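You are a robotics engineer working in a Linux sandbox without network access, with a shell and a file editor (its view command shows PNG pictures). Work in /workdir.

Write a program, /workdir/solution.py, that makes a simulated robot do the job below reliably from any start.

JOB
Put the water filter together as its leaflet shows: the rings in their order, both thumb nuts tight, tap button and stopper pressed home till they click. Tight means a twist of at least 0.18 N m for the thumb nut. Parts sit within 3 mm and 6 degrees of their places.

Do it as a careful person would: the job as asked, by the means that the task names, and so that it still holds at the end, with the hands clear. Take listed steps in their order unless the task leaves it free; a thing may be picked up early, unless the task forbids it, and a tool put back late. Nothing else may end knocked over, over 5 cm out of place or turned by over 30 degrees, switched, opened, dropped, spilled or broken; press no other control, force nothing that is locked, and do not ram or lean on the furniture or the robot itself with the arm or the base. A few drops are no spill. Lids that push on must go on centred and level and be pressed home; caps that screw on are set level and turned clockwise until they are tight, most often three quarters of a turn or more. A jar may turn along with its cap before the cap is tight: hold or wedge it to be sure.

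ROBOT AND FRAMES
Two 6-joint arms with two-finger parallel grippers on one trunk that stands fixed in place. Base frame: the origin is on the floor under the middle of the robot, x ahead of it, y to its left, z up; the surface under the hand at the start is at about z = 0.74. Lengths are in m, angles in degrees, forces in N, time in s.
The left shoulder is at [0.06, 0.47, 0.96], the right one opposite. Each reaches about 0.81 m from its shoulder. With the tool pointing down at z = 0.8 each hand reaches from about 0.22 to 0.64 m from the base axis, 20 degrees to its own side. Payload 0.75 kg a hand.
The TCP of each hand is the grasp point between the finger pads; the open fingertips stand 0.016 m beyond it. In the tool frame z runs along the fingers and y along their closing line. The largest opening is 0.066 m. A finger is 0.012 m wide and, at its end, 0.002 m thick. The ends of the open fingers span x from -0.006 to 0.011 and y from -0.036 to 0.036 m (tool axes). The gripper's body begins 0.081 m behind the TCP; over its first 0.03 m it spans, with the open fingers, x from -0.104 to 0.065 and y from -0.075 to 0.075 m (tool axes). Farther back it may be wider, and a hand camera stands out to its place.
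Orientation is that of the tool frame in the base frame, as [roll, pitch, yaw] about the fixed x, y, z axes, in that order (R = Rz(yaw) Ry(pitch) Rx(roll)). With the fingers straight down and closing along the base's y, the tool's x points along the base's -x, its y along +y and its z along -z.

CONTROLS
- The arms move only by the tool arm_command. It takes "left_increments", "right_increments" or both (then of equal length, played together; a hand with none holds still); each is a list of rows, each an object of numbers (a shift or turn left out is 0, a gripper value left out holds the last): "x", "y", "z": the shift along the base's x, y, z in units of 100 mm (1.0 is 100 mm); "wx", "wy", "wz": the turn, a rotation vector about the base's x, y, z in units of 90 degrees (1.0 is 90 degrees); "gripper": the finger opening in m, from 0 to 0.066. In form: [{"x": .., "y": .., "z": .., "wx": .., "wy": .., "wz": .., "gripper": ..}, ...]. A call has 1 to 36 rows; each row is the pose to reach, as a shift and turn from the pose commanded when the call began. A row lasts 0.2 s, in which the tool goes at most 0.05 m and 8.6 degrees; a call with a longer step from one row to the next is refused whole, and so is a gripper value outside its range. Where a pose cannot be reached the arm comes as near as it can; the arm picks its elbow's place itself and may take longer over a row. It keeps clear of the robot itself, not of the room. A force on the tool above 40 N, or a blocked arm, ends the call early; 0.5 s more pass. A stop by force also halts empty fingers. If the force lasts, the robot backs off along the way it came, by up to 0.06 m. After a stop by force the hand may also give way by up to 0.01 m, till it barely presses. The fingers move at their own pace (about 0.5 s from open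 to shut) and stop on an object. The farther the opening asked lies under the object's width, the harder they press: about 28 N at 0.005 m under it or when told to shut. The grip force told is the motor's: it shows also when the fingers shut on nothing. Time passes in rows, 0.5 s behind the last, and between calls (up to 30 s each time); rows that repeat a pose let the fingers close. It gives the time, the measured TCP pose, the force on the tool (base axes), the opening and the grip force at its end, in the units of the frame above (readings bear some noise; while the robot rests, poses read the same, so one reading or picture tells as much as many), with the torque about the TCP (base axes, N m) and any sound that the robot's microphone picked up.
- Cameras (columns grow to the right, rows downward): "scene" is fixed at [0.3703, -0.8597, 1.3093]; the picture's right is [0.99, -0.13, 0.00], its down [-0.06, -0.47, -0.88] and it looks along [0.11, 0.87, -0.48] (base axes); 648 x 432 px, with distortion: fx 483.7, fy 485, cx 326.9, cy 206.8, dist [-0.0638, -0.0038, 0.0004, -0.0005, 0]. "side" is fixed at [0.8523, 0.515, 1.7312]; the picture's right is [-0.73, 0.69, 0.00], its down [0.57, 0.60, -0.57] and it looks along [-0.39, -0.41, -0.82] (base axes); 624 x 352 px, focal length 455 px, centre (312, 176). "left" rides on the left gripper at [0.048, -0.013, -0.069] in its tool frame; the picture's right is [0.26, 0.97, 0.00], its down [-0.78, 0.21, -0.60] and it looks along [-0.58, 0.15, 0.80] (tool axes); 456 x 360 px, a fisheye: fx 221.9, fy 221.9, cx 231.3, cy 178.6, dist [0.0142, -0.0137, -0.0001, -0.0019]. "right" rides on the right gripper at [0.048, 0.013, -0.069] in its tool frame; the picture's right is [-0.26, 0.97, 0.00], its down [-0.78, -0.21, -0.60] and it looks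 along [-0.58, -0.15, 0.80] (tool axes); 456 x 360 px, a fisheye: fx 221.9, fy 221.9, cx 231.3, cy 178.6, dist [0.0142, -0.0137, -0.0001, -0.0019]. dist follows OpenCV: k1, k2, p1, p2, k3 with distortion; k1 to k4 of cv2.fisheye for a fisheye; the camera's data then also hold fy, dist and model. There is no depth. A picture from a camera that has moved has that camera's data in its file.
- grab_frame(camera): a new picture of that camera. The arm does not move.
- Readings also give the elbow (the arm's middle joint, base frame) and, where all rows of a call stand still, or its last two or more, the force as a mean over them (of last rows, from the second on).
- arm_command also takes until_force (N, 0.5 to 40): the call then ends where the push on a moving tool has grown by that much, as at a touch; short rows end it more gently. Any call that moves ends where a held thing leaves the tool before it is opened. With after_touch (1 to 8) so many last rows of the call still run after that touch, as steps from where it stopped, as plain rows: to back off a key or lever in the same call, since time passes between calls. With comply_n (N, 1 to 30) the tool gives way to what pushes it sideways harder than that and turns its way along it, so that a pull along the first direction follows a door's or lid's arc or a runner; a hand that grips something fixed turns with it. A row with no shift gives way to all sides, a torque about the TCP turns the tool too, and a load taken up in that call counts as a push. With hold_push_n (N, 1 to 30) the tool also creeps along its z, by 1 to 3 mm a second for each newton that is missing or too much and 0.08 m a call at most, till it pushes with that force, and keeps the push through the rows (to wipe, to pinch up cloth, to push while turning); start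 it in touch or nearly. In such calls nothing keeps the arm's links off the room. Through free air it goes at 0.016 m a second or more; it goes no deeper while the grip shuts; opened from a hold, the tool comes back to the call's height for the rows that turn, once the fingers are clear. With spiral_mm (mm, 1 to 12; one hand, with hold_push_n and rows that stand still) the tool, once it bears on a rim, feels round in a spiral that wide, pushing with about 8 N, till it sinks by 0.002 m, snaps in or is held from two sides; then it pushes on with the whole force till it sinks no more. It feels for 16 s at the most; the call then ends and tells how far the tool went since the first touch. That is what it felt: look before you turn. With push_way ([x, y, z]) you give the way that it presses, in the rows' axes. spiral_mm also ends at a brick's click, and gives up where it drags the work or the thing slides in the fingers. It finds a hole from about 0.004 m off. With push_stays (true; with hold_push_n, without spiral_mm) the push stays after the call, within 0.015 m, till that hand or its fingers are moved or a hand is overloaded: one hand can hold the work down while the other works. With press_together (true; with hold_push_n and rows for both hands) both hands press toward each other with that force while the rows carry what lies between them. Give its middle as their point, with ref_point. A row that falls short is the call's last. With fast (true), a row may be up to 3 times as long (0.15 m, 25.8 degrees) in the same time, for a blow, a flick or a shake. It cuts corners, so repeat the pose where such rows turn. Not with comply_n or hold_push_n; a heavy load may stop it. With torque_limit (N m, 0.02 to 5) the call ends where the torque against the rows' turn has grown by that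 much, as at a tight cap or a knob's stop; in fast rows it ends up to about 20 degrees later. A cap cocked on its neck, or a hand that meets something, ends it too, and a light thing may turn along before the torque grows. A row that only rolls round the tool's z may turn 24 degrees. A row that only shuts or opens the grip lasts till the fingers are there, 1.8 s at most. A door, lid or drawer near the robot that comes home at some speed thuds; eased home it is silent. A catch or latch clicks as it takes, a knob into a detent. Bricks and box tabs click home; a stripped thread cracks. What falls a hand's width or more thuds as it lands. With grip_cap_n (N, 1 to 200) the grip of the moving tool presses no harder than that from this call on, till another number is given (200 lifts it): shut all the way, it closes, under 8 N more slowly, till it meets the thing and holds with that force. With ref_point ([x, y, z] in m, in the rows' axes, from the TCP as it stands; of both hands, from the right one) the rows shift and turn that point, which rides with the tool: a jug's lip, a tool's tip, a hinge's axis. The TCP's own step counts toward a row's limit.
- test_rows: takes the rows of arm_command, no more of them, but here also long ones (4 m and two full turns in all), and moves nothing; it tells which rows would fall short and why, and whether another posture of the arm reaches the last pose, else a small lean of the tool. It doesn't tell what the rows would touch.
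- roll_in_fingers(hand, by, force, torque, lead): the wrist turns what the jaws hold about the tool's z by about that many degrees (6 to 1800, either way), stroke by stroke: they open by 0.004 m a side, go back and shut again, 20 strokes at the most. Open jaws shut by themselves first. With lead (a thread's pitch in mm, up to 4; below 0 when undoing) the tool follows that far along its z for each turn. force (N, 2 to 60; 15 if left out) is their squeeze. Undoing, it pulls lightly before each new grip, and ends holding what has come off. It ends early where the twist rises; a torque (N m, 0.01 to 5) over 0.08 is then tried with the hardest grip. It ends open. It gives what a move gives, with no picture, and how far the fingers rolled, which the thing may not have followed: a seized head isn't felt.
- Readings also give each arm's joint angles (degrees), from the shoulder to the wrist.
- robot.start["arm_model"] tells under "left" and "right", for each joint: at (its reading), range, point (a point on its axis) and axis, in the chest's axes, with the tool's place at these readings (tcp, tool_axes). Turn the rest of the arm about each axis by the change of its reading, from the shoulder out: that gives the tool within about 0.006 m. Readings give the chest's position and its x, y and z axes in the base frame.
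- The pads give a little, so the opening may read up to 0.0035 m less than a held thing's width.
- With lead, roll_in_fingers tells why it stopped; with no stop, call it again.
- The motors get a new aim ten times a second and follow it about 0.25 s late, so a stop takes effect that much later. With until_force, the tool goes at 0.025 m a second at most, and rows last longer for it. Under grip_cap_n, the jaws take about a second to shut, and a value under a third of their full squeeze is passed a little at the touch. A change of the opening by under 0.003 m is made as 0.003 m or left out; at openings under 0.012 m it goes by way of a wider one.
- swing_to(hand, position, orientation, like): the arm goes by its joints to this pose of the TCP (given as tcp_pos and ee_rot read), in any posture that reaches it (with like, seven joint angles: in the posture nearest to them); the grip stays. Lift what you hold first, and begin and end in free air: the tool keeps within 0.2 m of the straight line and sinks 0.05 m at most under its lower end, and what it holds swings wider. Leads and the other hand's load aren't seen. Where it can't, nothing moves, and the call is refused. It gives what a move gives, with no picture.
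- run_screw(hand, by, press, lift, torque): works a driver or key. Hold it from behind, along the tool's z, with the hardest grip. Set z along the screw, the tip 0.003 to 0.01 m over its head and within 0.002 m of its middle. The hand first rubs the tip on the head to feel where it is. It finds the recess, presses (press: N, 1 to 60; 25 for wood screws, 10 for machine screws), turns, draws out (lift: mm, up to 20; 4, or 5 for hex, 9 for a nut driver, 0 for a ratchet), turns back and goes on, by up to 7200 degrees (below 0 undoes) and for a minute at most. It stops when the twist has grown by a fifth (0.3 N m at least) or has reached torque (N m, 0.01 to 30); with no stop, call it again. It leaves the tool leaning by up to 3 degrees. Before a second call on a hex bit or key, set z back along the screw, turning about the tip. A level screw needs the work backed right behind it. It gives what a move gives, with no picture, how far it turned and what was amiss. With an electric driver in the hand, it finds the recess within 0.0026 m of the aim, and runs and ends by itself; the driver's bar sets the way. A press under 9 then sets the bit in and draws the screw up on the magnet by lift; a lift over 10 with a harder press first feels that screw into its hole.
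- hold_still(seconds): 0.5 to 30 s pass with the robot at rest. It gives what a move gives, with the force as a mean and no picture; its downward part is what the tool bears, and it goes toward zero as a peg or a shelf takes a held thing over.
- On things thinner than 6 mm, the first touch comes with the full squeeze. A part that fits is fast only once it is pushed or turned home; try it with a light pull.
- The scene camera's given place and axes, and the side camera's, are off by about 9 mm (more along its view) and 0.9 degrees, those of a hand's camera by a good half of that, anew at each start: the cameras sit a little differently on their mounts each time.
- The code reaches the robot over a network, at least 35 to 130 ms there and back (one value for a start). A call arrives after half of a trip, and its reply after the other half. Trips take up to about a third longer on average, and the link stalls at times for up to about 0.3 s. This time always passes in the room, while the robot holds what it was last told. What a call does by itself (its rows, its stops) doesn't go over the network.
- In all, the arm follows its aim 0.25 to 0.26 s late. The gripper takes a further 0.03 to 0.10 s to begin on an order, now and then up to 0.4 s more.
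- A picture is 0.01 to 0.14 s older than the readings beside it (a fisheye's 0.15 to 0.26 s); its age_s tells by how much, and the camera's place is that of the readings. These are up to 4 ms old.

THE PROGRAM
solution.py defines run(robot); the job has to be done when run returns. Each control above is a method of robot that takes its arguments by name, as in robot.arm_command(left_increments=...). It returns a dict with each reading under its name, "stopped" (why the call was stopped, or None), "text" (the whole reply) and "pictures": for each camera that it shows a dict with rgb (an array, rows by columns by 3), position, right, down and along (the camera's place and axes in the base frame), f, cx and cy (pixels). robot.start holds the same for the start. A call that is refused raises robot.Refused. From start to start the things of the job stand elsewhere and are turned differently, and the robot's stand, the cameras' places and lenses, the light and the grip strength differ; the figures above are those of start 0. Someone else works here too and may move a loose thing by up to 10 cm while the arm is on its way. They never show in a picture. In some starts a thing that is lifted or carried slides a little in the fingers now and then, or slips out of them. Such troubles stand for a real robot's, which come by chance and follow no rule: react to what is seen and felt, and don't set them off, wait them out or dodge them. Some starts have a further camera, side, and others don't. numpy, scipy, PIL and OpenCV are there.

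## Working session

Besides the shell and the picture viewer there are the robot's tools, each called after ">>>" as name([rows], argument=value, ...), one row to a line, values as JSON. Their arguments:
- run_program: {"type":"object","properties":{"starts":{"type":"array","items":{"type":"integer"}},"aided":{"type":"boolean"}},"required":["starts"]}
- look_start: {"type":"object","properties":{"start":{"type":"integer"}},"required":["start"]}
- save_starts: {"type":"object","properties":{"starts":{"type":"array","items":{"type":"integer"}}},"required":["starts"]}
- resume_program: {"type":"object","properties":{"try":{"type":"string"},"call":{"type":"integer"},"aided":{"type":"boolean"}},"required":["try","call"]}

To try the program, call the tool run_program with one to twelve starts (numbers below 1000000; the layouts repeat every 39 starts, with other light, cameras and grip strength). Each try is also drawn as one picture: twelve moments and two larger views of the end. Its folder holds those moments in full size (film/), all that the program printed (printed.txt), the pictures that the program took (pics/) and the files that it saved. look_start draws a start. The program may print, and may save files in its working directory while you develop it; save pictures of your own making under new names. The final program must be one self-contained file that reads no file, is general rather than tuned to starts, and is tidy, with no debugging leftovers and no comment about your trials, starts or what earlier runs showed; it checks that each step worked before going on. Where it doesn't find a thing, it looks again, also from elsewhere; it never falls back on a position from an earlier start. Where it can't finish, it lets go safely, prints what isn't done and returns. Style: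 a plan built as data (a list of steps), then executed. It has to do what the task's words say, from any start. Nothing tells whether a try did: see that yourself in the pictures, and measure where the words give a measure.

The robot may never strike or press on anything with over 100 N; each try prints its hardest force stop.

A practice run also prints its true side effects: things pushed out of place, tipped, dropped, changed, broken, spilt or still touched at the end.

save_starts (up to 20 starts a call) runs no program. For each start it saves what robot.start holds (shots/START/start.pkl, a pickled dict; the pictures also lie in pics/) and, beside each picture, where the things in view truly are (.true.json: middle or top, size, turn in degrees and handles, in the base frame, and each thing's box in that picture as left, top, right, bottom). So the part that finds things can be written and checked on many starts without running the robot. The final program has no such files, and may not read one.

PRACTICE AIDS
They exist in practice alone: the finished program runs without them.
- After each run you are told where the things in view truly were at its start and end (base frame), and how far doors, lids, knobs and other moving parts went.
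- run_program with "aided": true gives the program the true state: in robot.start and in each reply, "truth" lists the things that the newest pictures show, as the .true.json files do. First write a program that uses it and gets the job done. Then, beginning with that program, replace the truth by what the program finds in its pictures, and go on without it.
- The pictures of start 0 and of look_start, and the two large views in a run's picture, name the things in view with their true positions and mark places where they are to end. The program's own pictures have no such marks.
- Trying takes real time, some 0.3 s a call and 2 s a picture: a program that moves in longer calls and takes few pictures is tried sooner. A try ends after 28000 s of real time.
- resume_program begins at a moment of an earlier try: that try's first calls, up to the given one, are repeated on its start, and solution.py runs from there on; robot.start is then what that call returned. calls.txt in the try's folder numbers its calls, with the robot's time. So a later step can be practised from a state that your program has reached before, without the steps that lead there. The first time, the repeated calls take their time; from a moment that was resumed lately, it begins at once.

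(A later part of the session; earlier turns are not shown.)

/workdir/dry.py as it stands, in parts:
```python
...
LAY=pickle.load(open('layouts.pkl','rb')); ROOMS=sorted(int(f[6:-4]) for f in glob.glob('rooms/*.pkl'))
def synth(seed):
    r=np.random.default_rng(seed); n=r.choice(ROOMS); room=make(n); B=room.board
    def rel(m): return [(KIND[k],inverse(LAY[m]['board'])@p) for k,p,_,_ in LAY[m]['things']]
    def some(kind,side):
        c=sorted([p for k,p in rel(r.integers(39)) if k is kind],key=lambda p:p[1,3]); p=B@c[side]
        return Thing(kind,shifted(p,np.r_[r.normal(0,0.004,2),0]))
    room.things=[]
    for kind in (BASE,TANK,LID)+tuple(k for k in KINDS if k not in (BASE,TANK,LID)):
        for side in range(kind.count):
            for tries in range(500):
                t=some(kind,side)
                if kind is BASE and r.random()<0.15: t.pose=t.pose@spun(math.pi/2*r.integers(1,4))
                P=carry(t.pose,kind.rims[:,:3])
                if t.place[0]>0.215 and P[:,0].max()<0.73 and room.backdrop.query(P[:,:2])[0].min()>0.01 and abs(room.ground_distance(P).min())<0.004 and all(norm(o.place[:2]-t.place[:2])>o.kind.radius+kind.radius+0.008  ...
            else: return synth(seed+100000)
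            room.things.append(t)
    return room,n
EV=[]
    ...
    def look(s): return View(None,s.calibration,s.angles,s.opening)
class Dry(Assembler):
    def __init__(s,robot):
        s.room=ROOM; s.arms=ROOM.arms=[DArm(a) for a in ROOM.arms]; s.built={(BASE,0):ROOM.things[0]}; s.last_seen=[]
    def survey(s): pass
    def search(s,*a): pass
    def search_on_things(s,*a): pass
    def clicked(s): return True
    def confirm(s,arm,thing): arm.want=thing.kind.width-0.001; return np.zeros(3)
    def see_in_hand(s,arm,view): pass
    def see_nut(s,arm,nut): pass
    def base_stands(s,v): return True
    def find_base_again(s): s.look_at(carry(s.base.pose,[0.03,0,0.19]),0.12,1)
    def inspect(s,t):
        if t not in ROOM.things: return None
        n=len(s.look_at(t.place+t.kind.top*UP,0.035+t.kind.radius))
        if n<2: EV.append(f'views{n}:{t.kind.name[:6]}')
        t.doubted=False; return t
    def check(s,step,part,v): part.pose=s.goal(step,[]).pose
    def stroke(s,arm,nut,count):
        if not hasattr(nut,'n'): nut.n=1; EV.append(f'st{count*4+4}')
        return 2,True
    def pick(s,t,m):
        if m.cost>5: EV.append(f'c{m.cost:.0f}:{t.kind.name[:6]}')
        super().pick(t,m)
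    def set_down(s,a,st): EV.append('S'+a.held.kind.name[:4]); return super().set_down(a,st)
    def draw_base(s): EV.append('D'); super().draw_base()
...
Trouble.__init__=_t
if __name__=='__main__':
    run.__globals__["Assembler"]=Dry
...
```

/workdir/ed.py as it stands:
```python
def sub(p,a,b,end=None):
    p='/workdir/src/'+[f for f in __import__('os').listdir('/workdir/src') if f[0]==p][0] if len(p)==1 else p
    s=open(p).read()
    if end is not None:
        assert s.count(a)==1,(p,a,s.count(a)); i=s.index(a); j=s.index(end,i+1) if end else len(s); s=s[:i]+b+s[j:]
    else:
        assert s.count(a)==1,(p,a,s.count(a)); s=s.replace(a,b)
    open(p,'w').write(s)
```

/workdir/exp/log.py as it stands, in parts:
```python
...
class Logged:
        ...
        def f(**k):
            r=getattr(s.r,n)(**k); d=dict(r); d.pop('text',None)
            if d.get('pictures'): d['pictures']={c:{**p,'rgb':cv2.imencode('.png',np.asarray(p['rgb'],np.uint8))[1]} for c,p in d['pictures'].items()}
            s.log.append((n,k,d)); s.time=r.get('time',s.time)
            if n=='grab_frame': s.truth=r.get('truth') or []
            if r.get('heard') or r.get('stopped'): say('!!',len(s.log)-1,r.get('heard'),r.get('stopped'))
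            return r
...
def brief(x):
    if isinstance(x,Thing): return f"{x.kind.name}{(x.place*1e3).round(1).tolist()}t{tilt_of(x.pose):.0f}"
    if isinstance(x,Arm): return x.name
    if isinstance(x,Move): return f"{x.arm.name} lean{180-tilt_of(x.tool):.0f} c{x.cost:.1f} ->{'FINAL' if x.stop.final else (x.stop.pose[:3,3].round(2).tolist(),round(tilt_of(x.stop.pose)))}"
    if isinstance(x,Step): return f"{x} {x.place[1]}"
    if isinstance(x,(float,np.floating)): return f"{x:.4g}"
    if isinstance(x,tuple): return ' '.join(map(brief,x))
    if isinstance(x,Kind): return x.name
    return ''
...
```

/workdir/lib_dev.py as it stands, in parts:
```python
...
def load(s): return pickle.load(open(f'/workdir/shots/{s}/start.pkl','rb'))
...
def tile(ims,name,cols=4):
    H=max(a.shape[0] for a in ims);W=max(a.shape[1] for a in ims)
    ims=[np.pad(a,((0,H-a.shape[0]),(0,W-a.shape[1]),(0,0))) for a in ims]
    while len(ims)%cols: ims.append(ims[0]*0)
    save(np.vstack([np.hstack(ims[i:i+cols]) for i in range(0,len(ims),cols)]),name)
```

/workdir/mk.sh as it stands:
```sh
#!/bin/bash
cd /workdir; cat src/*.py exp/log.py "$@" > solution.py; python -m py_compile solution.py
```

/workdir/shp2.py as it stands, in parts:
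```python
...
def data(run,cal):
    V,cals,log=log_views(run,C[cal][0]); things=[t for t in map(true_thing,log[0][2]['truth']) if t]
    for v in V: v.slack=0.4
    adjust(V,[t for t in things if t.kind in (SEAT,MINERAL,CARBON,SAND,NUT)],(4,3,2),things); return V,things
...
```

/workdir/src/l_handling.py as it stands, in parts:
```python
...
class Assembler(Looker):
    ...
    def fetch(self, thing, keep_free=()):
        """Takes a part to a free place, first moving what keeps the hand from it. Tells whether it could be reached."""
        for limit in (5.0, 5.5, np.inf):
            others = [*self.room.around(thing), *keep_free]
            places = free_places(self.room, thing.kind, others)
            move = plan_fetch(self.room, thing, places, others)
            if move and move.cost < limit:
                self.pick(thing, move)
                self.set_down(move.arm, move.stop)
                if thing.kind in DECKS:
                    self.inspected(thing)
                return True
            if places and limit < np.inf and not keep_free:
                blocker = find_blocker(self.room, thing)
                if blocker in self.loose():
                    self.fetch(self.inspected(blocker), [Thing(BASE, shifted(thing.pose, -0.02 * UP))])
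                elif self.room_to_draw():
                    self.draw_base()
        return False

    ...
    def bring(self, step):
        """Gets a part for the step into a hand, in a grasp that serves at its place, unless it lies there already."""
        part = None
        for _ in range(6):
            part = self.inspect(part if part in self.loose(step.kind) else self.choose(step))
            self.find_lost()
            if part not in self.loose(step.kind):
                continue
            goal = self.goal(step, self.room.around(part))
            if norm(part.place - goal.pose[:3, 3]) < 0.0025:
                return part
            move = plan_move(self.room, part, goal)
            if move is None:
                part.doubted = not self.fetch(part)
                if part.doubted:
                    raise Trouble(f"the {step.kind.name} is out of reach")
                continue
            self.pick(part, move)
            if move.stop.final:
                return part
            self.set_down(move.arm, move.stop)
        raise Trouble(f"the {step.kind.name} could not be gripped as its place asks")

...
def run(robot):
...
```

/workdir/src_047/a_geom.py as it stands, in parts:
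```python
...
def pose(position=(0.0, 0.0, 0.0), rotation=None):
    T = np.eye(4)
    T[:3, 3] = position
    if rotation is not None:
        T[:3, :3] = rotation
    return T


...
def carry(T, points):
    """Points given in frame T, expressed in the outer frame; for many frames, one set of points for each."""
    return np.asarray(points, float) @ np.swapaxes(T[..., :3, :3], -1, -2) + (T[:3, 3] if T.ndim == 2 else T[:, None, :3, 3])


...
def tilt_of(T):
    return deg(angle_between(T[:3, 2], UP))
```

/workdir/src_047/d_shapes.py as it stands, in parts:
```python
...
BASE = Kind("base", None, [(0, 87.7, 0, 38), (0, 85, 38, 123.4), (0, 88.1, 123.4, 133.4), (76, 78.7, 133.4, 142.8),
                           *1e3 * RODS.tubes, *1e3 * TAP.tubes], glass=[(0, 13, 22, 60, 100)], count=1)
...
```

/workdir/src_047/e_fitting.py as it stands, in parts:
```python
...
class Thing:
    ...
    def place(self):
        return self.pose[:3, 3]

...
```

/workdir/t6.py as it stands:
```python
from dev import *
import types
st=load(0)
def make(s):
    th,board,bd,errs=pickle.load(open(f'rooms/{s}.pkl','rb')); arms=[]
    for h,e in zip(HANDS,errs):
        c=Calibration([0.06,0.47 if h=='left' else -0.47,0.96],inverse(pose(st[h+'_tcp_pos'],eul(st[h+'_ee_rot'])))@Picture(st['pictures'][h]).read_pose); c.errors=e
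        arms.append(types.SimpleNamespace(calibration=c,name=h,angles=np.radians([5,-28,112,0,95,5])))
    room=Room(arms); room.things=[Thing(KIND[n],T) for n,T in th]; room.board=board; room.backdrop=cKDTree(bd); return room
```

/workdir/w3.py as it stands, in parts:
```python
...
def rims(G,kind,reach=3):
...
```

```bash
cd /workdir && cat > dry2.py <<'E'
from dry import *
import dry
G=run.__globals__; G['Assembler']=Dry
def brief(x):
    if isinstance(x,Thing): return f"{x.kind.name}{(x.place*1e3).round().tolist()}t{tilt_of(x.pose):.0f}"
    if isinstance(x,Move): return f"{x.arm.name} lean{180-tilt_of(x.tool):.0f} c{x.cost:.1f} ->{'FINAL' if x.stop.final else (x.stop.pose[:3,3].round(2).tolist(),round(tilt_of(x.stop.pose)))}"
    return str(x)
for n in ('plan_move','plan_fetch','find_blocker'):
    def w(f,n):
        def g(*a,**k):
            t=time.time(); r=f(*a,**k); print(n,brief(a[1]),'=',brief(r),EV[-2:],f'{time.time()-t:.0f}s',flush=True); return r
        return g
    G[n]=w(G[n],n)
def plot(room,name):
    a=np.full((520,1100,3),255,np.uint8); px=lambda p:(int(550-p[1]*800),int((0.8-p[0])*800))
    cv2.polylines(a,[np.array([px(p) for p in carry(room.board,[[.165,.44,0],[.165,-.44,0],[-.165,-.44,0],[-.165,.44,0]])])],True,(0,0,0))
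    for p in room.backdrop.data[::7]: cv2.circle(a,px(p),1,(150,150,150))
    for t in room.things:
        for p in carry(t.pose,t.kind.rims[:,:3]): cv2.circle(a,px(p),1,(200,0,0))
        cv2.putText(a,f'{t.kind.name[:5]}{tilt_of(t.pose):.0f}',px(t.place),0,0.4,(0,0,255))
    return a
if __name__=='__main__':
    dry.ROOM,n=synth(int(sys.argv[1])); a=plot(dry.ROOM,''); tile([a],'a',1)
    if len(sys.argv)<3: run(types.SimpleNamespace(Refused=KeyboardInterrupt)); tile([a,plot(dry.ROOM,'')],'a',1)
E
export OMP_NUM_THREADS=1 OPENBLAS_NUM_THREADS=1; (timeout 250 python dry2.py 2 > /tmp/d2 2>&1 &) ; timeout 260 python dry2.py 0 2>&1 | cut -c1-200 | tail -32; echo; head -30 /tmp/d2 | cut -c1-200
```

```text
plan_fetch filler stopper[688.0, -54.0, 753.0]t6 = None ['X(filler stopper is out of reach)', 'X(filler stopper is out of reach)'] 1s
plan_move filler stopper[688.0, -54.0, 753.0]t6 = None ['X(filler stopper is out of reach)', 'X(filler stopper is out of reach)'] 1s
plan_fetch filler stopper[688.0, -54.0, 753.0]t6 = None ['X(filler stopper is out of reach)', 'X(filler stopper is out of reach)'] 1s
find_blocker filler stopper[688.0, -54.0, 753.0]t6 = base[514.0, -155.0, 752.0]t0 ['X(filler stopper is out of reach)', 'X(filler stopper is out of reach)'] 2s
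plan_fetch filler stopper[688.0, -54.0, 753.0]t6 = None ['X(filler stopper is out of reach)', 'X(filler stopper is out of reach)'] 1s
find_blocker filler stopper[688.0, -54.0, 753.0]t6 = base[514.0, -155.0, 752.0]t0 ['X(filler stopper is out of reach)', 'X(filler stopper is out of reach)'] 2s
plan_fetch filler stopper[688.0, -54.0, 753.0]t6 = None ['X(filler stopper is out of reach)', 'X(filler stopper is out of reach)'] 1s
plan_move filler stopper[688.0, -54.0, 753.0]t6 = None ['X(filler stopper is out of reach)', 'X(filler stopper is out of reach)'] 1s
plan_fetch filler stopper[688.0, -54.0, 753.0]t6 = None ['X(filler stopper is out of reach)', 'X(filler stopper is out of reach)'] 1s
find_blocker filler stopper[688.0, -54.0, 753.0]t6 = base[514.0, -155.0, 752.0]t0 ['X(filler stopper is out of reach)', 'X(filler stopper is out of reach)'] 2s
plan_fetch filler stopper[688.0, -54.0, 753.0]t6 = None ['X(filler stopper is out of reach)', 'X(filler stopper is out of reach)'] 1s
find_blocker filler stopper[688.0, -54.0, 753.0]t6 = base[514.0, -155.0, 752.0]t0 ['X(filler stopper is out of reach)', 'X(filler stopper is out of reach)'] 2s
plan_fetch filler stopper[688.0, -54.0, 753.0]t6 = None ['X(filler stopper is out of reach)', 'X(filler stopper is out of reach)'] 0s
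plan_move filler stopper[688.0, -54.0, 753.0]t6 = None ['X(filler stopper is out of reach)', 'X(filler stopper is out of reach)'] 1s
plan_fetch filler stopper[688.0, -54.0, 753.0]t6 = None ['X(filler stopper is out of reach)', 'X(filler stopper is out of reach)'] 1s
find_blocker filler stopper[688.0, -54.0, 753.0]t6 = base[514.0, -155.0, 752.0]t0 ['X(filler stopper is out of reach)', 'X(filler stopper is out of reach)'] 2s
plan_fetch filler stopper[688.0, -54.0, 753.0]t6 = None ['X(filler stopper is out of reach)', 'X(filler stopper is out of reach)'] 1s
find_blocker filler stopper[688.0, -54.0, 753.0]t6 = base[514.0, -155.0, 752.0]t0 ['X(filler stopper is out of reach)', 'X(filler stopper is out of reach)'] 1s
plan_fetch filler stopper[688.0, -54.0, 753.0]t6 = None ['X(filler stopper is out of reach)', 'X(filler stopper is out of reach)'] 1s
plan_move filler stopper[688.0, -54.0, 753.0]t6 = None ['X(filler stopper is out of reach)', 'X(filler stopper is out of reach)'] 1s
plan_fetch filler stopper[688.0, -54.0, 753.0]t6 = None ['X(filler stopper is out of reach)', 'X(filler stopper is out of reach)'] 1s
find_blocker filler stopper[688.0, -54.0, 753.0]t6 = base[514.0, -155.0, 752.0]t0 ['X(filler stopper is out of reach)', 'X(filler stopper is out of reach)'] 1s
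plan_fetch filler stopper[688.0, -54.0, 753.0]t6 = None ['X(filler stopper is out of reach)', 'X(filler stopper is out of reach)'] 0s
find_blocker filler stopper[688.0, -54.0, 753.0]t6 = base[514.0, -155.0, 752.0]t0 ['X(filler stopper is out of reach)', 'X(filler stopper is out of reach)'] 1s
plan_fetch filler stopper[688.0, -54.0, 753.0]t6 = None ['X(filler stopper is out of reach)', 'X(filler stopper is out of reach)'] 1s
plan_move filler stopper[688.0, -54.0, 753.0]t6 = None ['X(filler stopper is out of reach)', 'X(filler stopper is out of reach)'] 1s
plan_fetch filler stopper[688.0, -54.0, 753.0]t6 = None ['X(filler stopper is out of reach)', 'X(filler stopper is out of reach)'] 0s
find_blocker filler stopper[688.0, -54.0, 753.0]t6 = base[514.0, -155.0, 752.0]t0 ['X(filler stopper is out of reach)', 'X(filler stopper is out of reach)'] 1s
plan_fetch filler stopper[688.0, -54.0, 753.0]t6 = None ['X(filler stopper is out of reach)', 'X(filler stopper is out of reach)'] 1s
find_blocker filler stopper[688.0, -54.0, 753.0]t6 = base[514.0, -155.0, 752.0]t0 ['X(filler stopper is out of reach)', 'X(filler stopper is out of reach)'] 2s
plan_fetch filler stopper[688.0, -54.0, 753.0]t6 = None ['X(filler stopper is out of reach)', 'X(filler stopper is out of reach)'] 1s
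Stopped, because the filler stopper is out of reach. Not done: fit the filler stopper, press the filler stopper.

plan_fetch filler stopper[689.0, 47.0, 753.0]t6 = None ['D', 'X(tap is out of reach)'] 0s
find_blocker filler stopper[689.0, 47.0, 753.0]t6 = base[546.0, -26.0, 752.0]t0 ['D', 'X(tap is out of reach)'] 1s
plan_fetch filler stopper[689.0, 47.0, 753.0]t6 = None ['D', 'X(tap is out of reach)'] 1s
find_blocker filler stopper[689.0, 47.0, 753.0]t6 = base[546.0, -26.0, 752.0]t0 ['D', 'X(tap is out of reach)'] 2s
plan_fetch filler stopper[689.0, 47.0, 753.0]t6 = None ['D', 'X(tap is out of reach)'] 0s
find_blocker filler stopper[689.0, 47.0, 753.0]t6 = base[546.0, -26.0, 752.0]t0 ['D', 'X(tap is out of reach)'] 1s
plan_fetch filler stopper[689.0, 47.0, 753.0]t6 = None ['D', 'X(tap is out of reach)'] 1s
find_blocker filler stopper[689.0, 47.0, 753.0]t6 = base[546.0, -26.0, 752.0]t0 ['D', 'X(tap is out of reach)'] 1s
plan_fetch filler stopper[689.0, 47.0, 753.0]t6 = None ['D', 'X(tap is out of reach)'] 1s
find_blocker filler stopper[689.0, 47.0, 753.0]t6 = base[546.0, -26.0, 752.0]t0 ['D', 'X(tap is out of reach)'] 2s
plan_fetch filler stopper[689.0, 47.0, 753.0]t6 = None ['D', 'X(tap is out of reach)'] 1s
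find_blocker filler stopper[689.0, 47.0, 753.0]t6 = base[546.0, -26.0, 752.0]t0 ['D', 'X(tap is out of reach)'] 2s
plan_fetch filler stopper[689.0, 47.0, 753.0]t6 = None ['D', 'X(tap is out of reach)'] 1s
find_blocker filler stopper[689.0, 47.0, 753.0]t6 = base[546.0, -26.0, 752.0]t0 ['D', 'X(tap is out of reach)'] 1s
plan_fetch filler stopper[689.0, 47.0, 753.0]t6 = None ['D', 'X(tap is out of reach)'] 1s
find_blocker filler stopper[689.0, 47.0, 753.0]t6 = base[546.0, -26.0, 752.0]t0 ['D', 'X(tap is out of reach)'] 2s
plan_move tap button[648.0, -177.0, 761.0]t0 = None ['D', 'X(tap is out of reach)'] 18s
plan_fetch tap button[648.0, -177.0, 761.0]t0 = right lean30 c1.8 ->([0.39, -0.21, 0.76], 0) ['D', 'X(tap is out of reach)'] 2s
```

View /workdir/v/a.png

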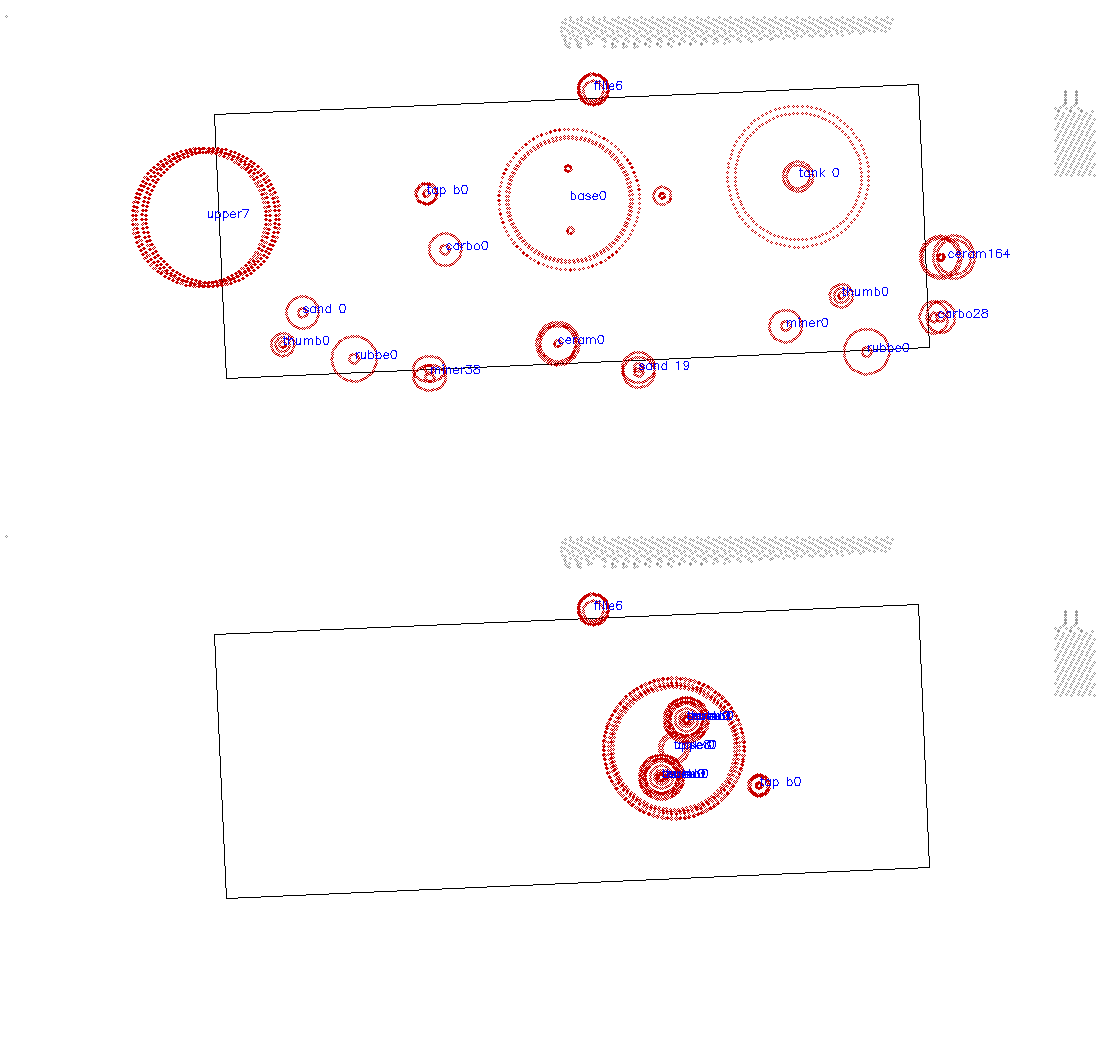

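```bash
cd /workdir && python - <<'E'
from dev import *
LAY=pickle.load(open('layouts.pkl','rb'))
far=lambda p: math.hypot(p[0]-0.06,abs(p[1])-0.47)
L=sorted([(round(far(p[:3,3]),3),n,k,p[:2,3].round(2).tolist()) for n,s in LAY.items() for k,p,_,_ in s['things']],reverse=True)
print([x for x in L if x[2]=='base'][:6]); print([x for x in L if x[2]!='base'][:14])
print(sorted([(round(p[0,3],3),n,k) for n,s in LAY.items() for k,p,_,_ in s['things']])[-8:])
print(sorted([(round(p[0,3],3),n,k) for n,s in LAY.items() for k,p,_,_ in s['things']])[:8])
E
python - <<'E'
from ed import sub
sub('/workdir/dry.py','if t.place[0]>0.215 and','if t.place[0]>0.205 and far(t.place)<0.715 and (kind is not BASE or far(carry(t.pose,[0.116,0,0]))<0.715) and')
sub('/workdir/dry.py','def synth(seed):','far=lambda p: math.hypot(p[0]-0.06,abs(p[1])-0.47)\nrun.__globals__["ATTEMPTS"]=3\ndef synth(seed):')
E
```

```text
[(0.708, 22, 'base', [0.61, -0.02]), (0.699, 7, 'base', [0.59, 0.01]), (0.678, 5, 'base', [0.58, -0.03]), (0.677, 30, 'base', [0.55, 0.01]), (0.666, 38, 'base', [0.53, -0.0]), (0.662, 31, 'base', [0.55, -0.03])]
[(0.731, 17, 'ceramic candle', [0.63, -0.01]), (0.727, 6, 'filler stopper', [0.67, -0.08]), (0.722, 37, 'tap button', [0.63, -0.03]), (0.718, 29, 'filler stopper', [0.66, -0.08]), (0.717, 24, 'tap button', [0.65, -0.06]), (0.712, 12, 'tap button', [0.62, -0.04]), (0.698, 11, 'filler stopper', [0.66, -0.12]), (0.696, 26, 'filler stopper', [0.67, -0.13]), (0.692, 34, 'tap button', [0.63, -0.07]), (0.692, 22, 'mineral ring', [0.7, -0.2]), (0.69, 12, 'filler stopper', [0.62, 0.06]), (0.686, 15, 'filler stopper', [0.62, -0.08]), (0.681, 11, 'tap button', [0.67, 0.16]), (0.68, 13, 'tap button', [0.57, -0.02])]
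[(np.float64(0.657), 30, 'carbon ring'), (np.float64(0.662), 11, 'filler stopper'), (np.float64(0.662), 29, 'filler stopper'), (np.float64(0.667), 11, 'tap button'), (np.float64(0.667), 26, 'filler stopper'), (np.float64(0.675), 6, 'filler stopper'), (np.float64(0.678), 23, 'filler stopper'), (np.float64(0.698), 22, 'mineral ring')]
[(np.float64(0.205), 28, 'ceramic candle'), (np.float64(0.211), 4, 'carbon ring'), (np.float64(0.211), 10, 'mineral ring'), (np.float64(0.212), 27, 'mineral ring'), (np.float64(0.212), 27, 'sand ring'), (np.float64(0.213), 16, 'mineral ring'), (np.float64(0.215), 35, 'mineral ring'), (np.float64(0.216), 35, 'mineral ring')]
```

```bash
cd /workdir && sed -i 's/far(t.place)<0.715/far(t.place)<0.728/' dry.py && ./mk.sh && rm -rf src_048 && cp -r src src_048 && export OMP_NUM_THREADS=1 OPENBLAS_NUM_THREADS=1 && (setsid nohup nice -n 19 python dry.py $(seq 0 2 99) > dry_a.out 2>&1 &) ; (setsid nohup nice -n 19 python dry.py $(seq 1 2 99) > dry_b.out 2>&1 &); sleep 20; free -m | head -2
```

```text
               total        used        free      shared  buff/cache   available
Mem:            3984         525        3170          13         547        3459
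```

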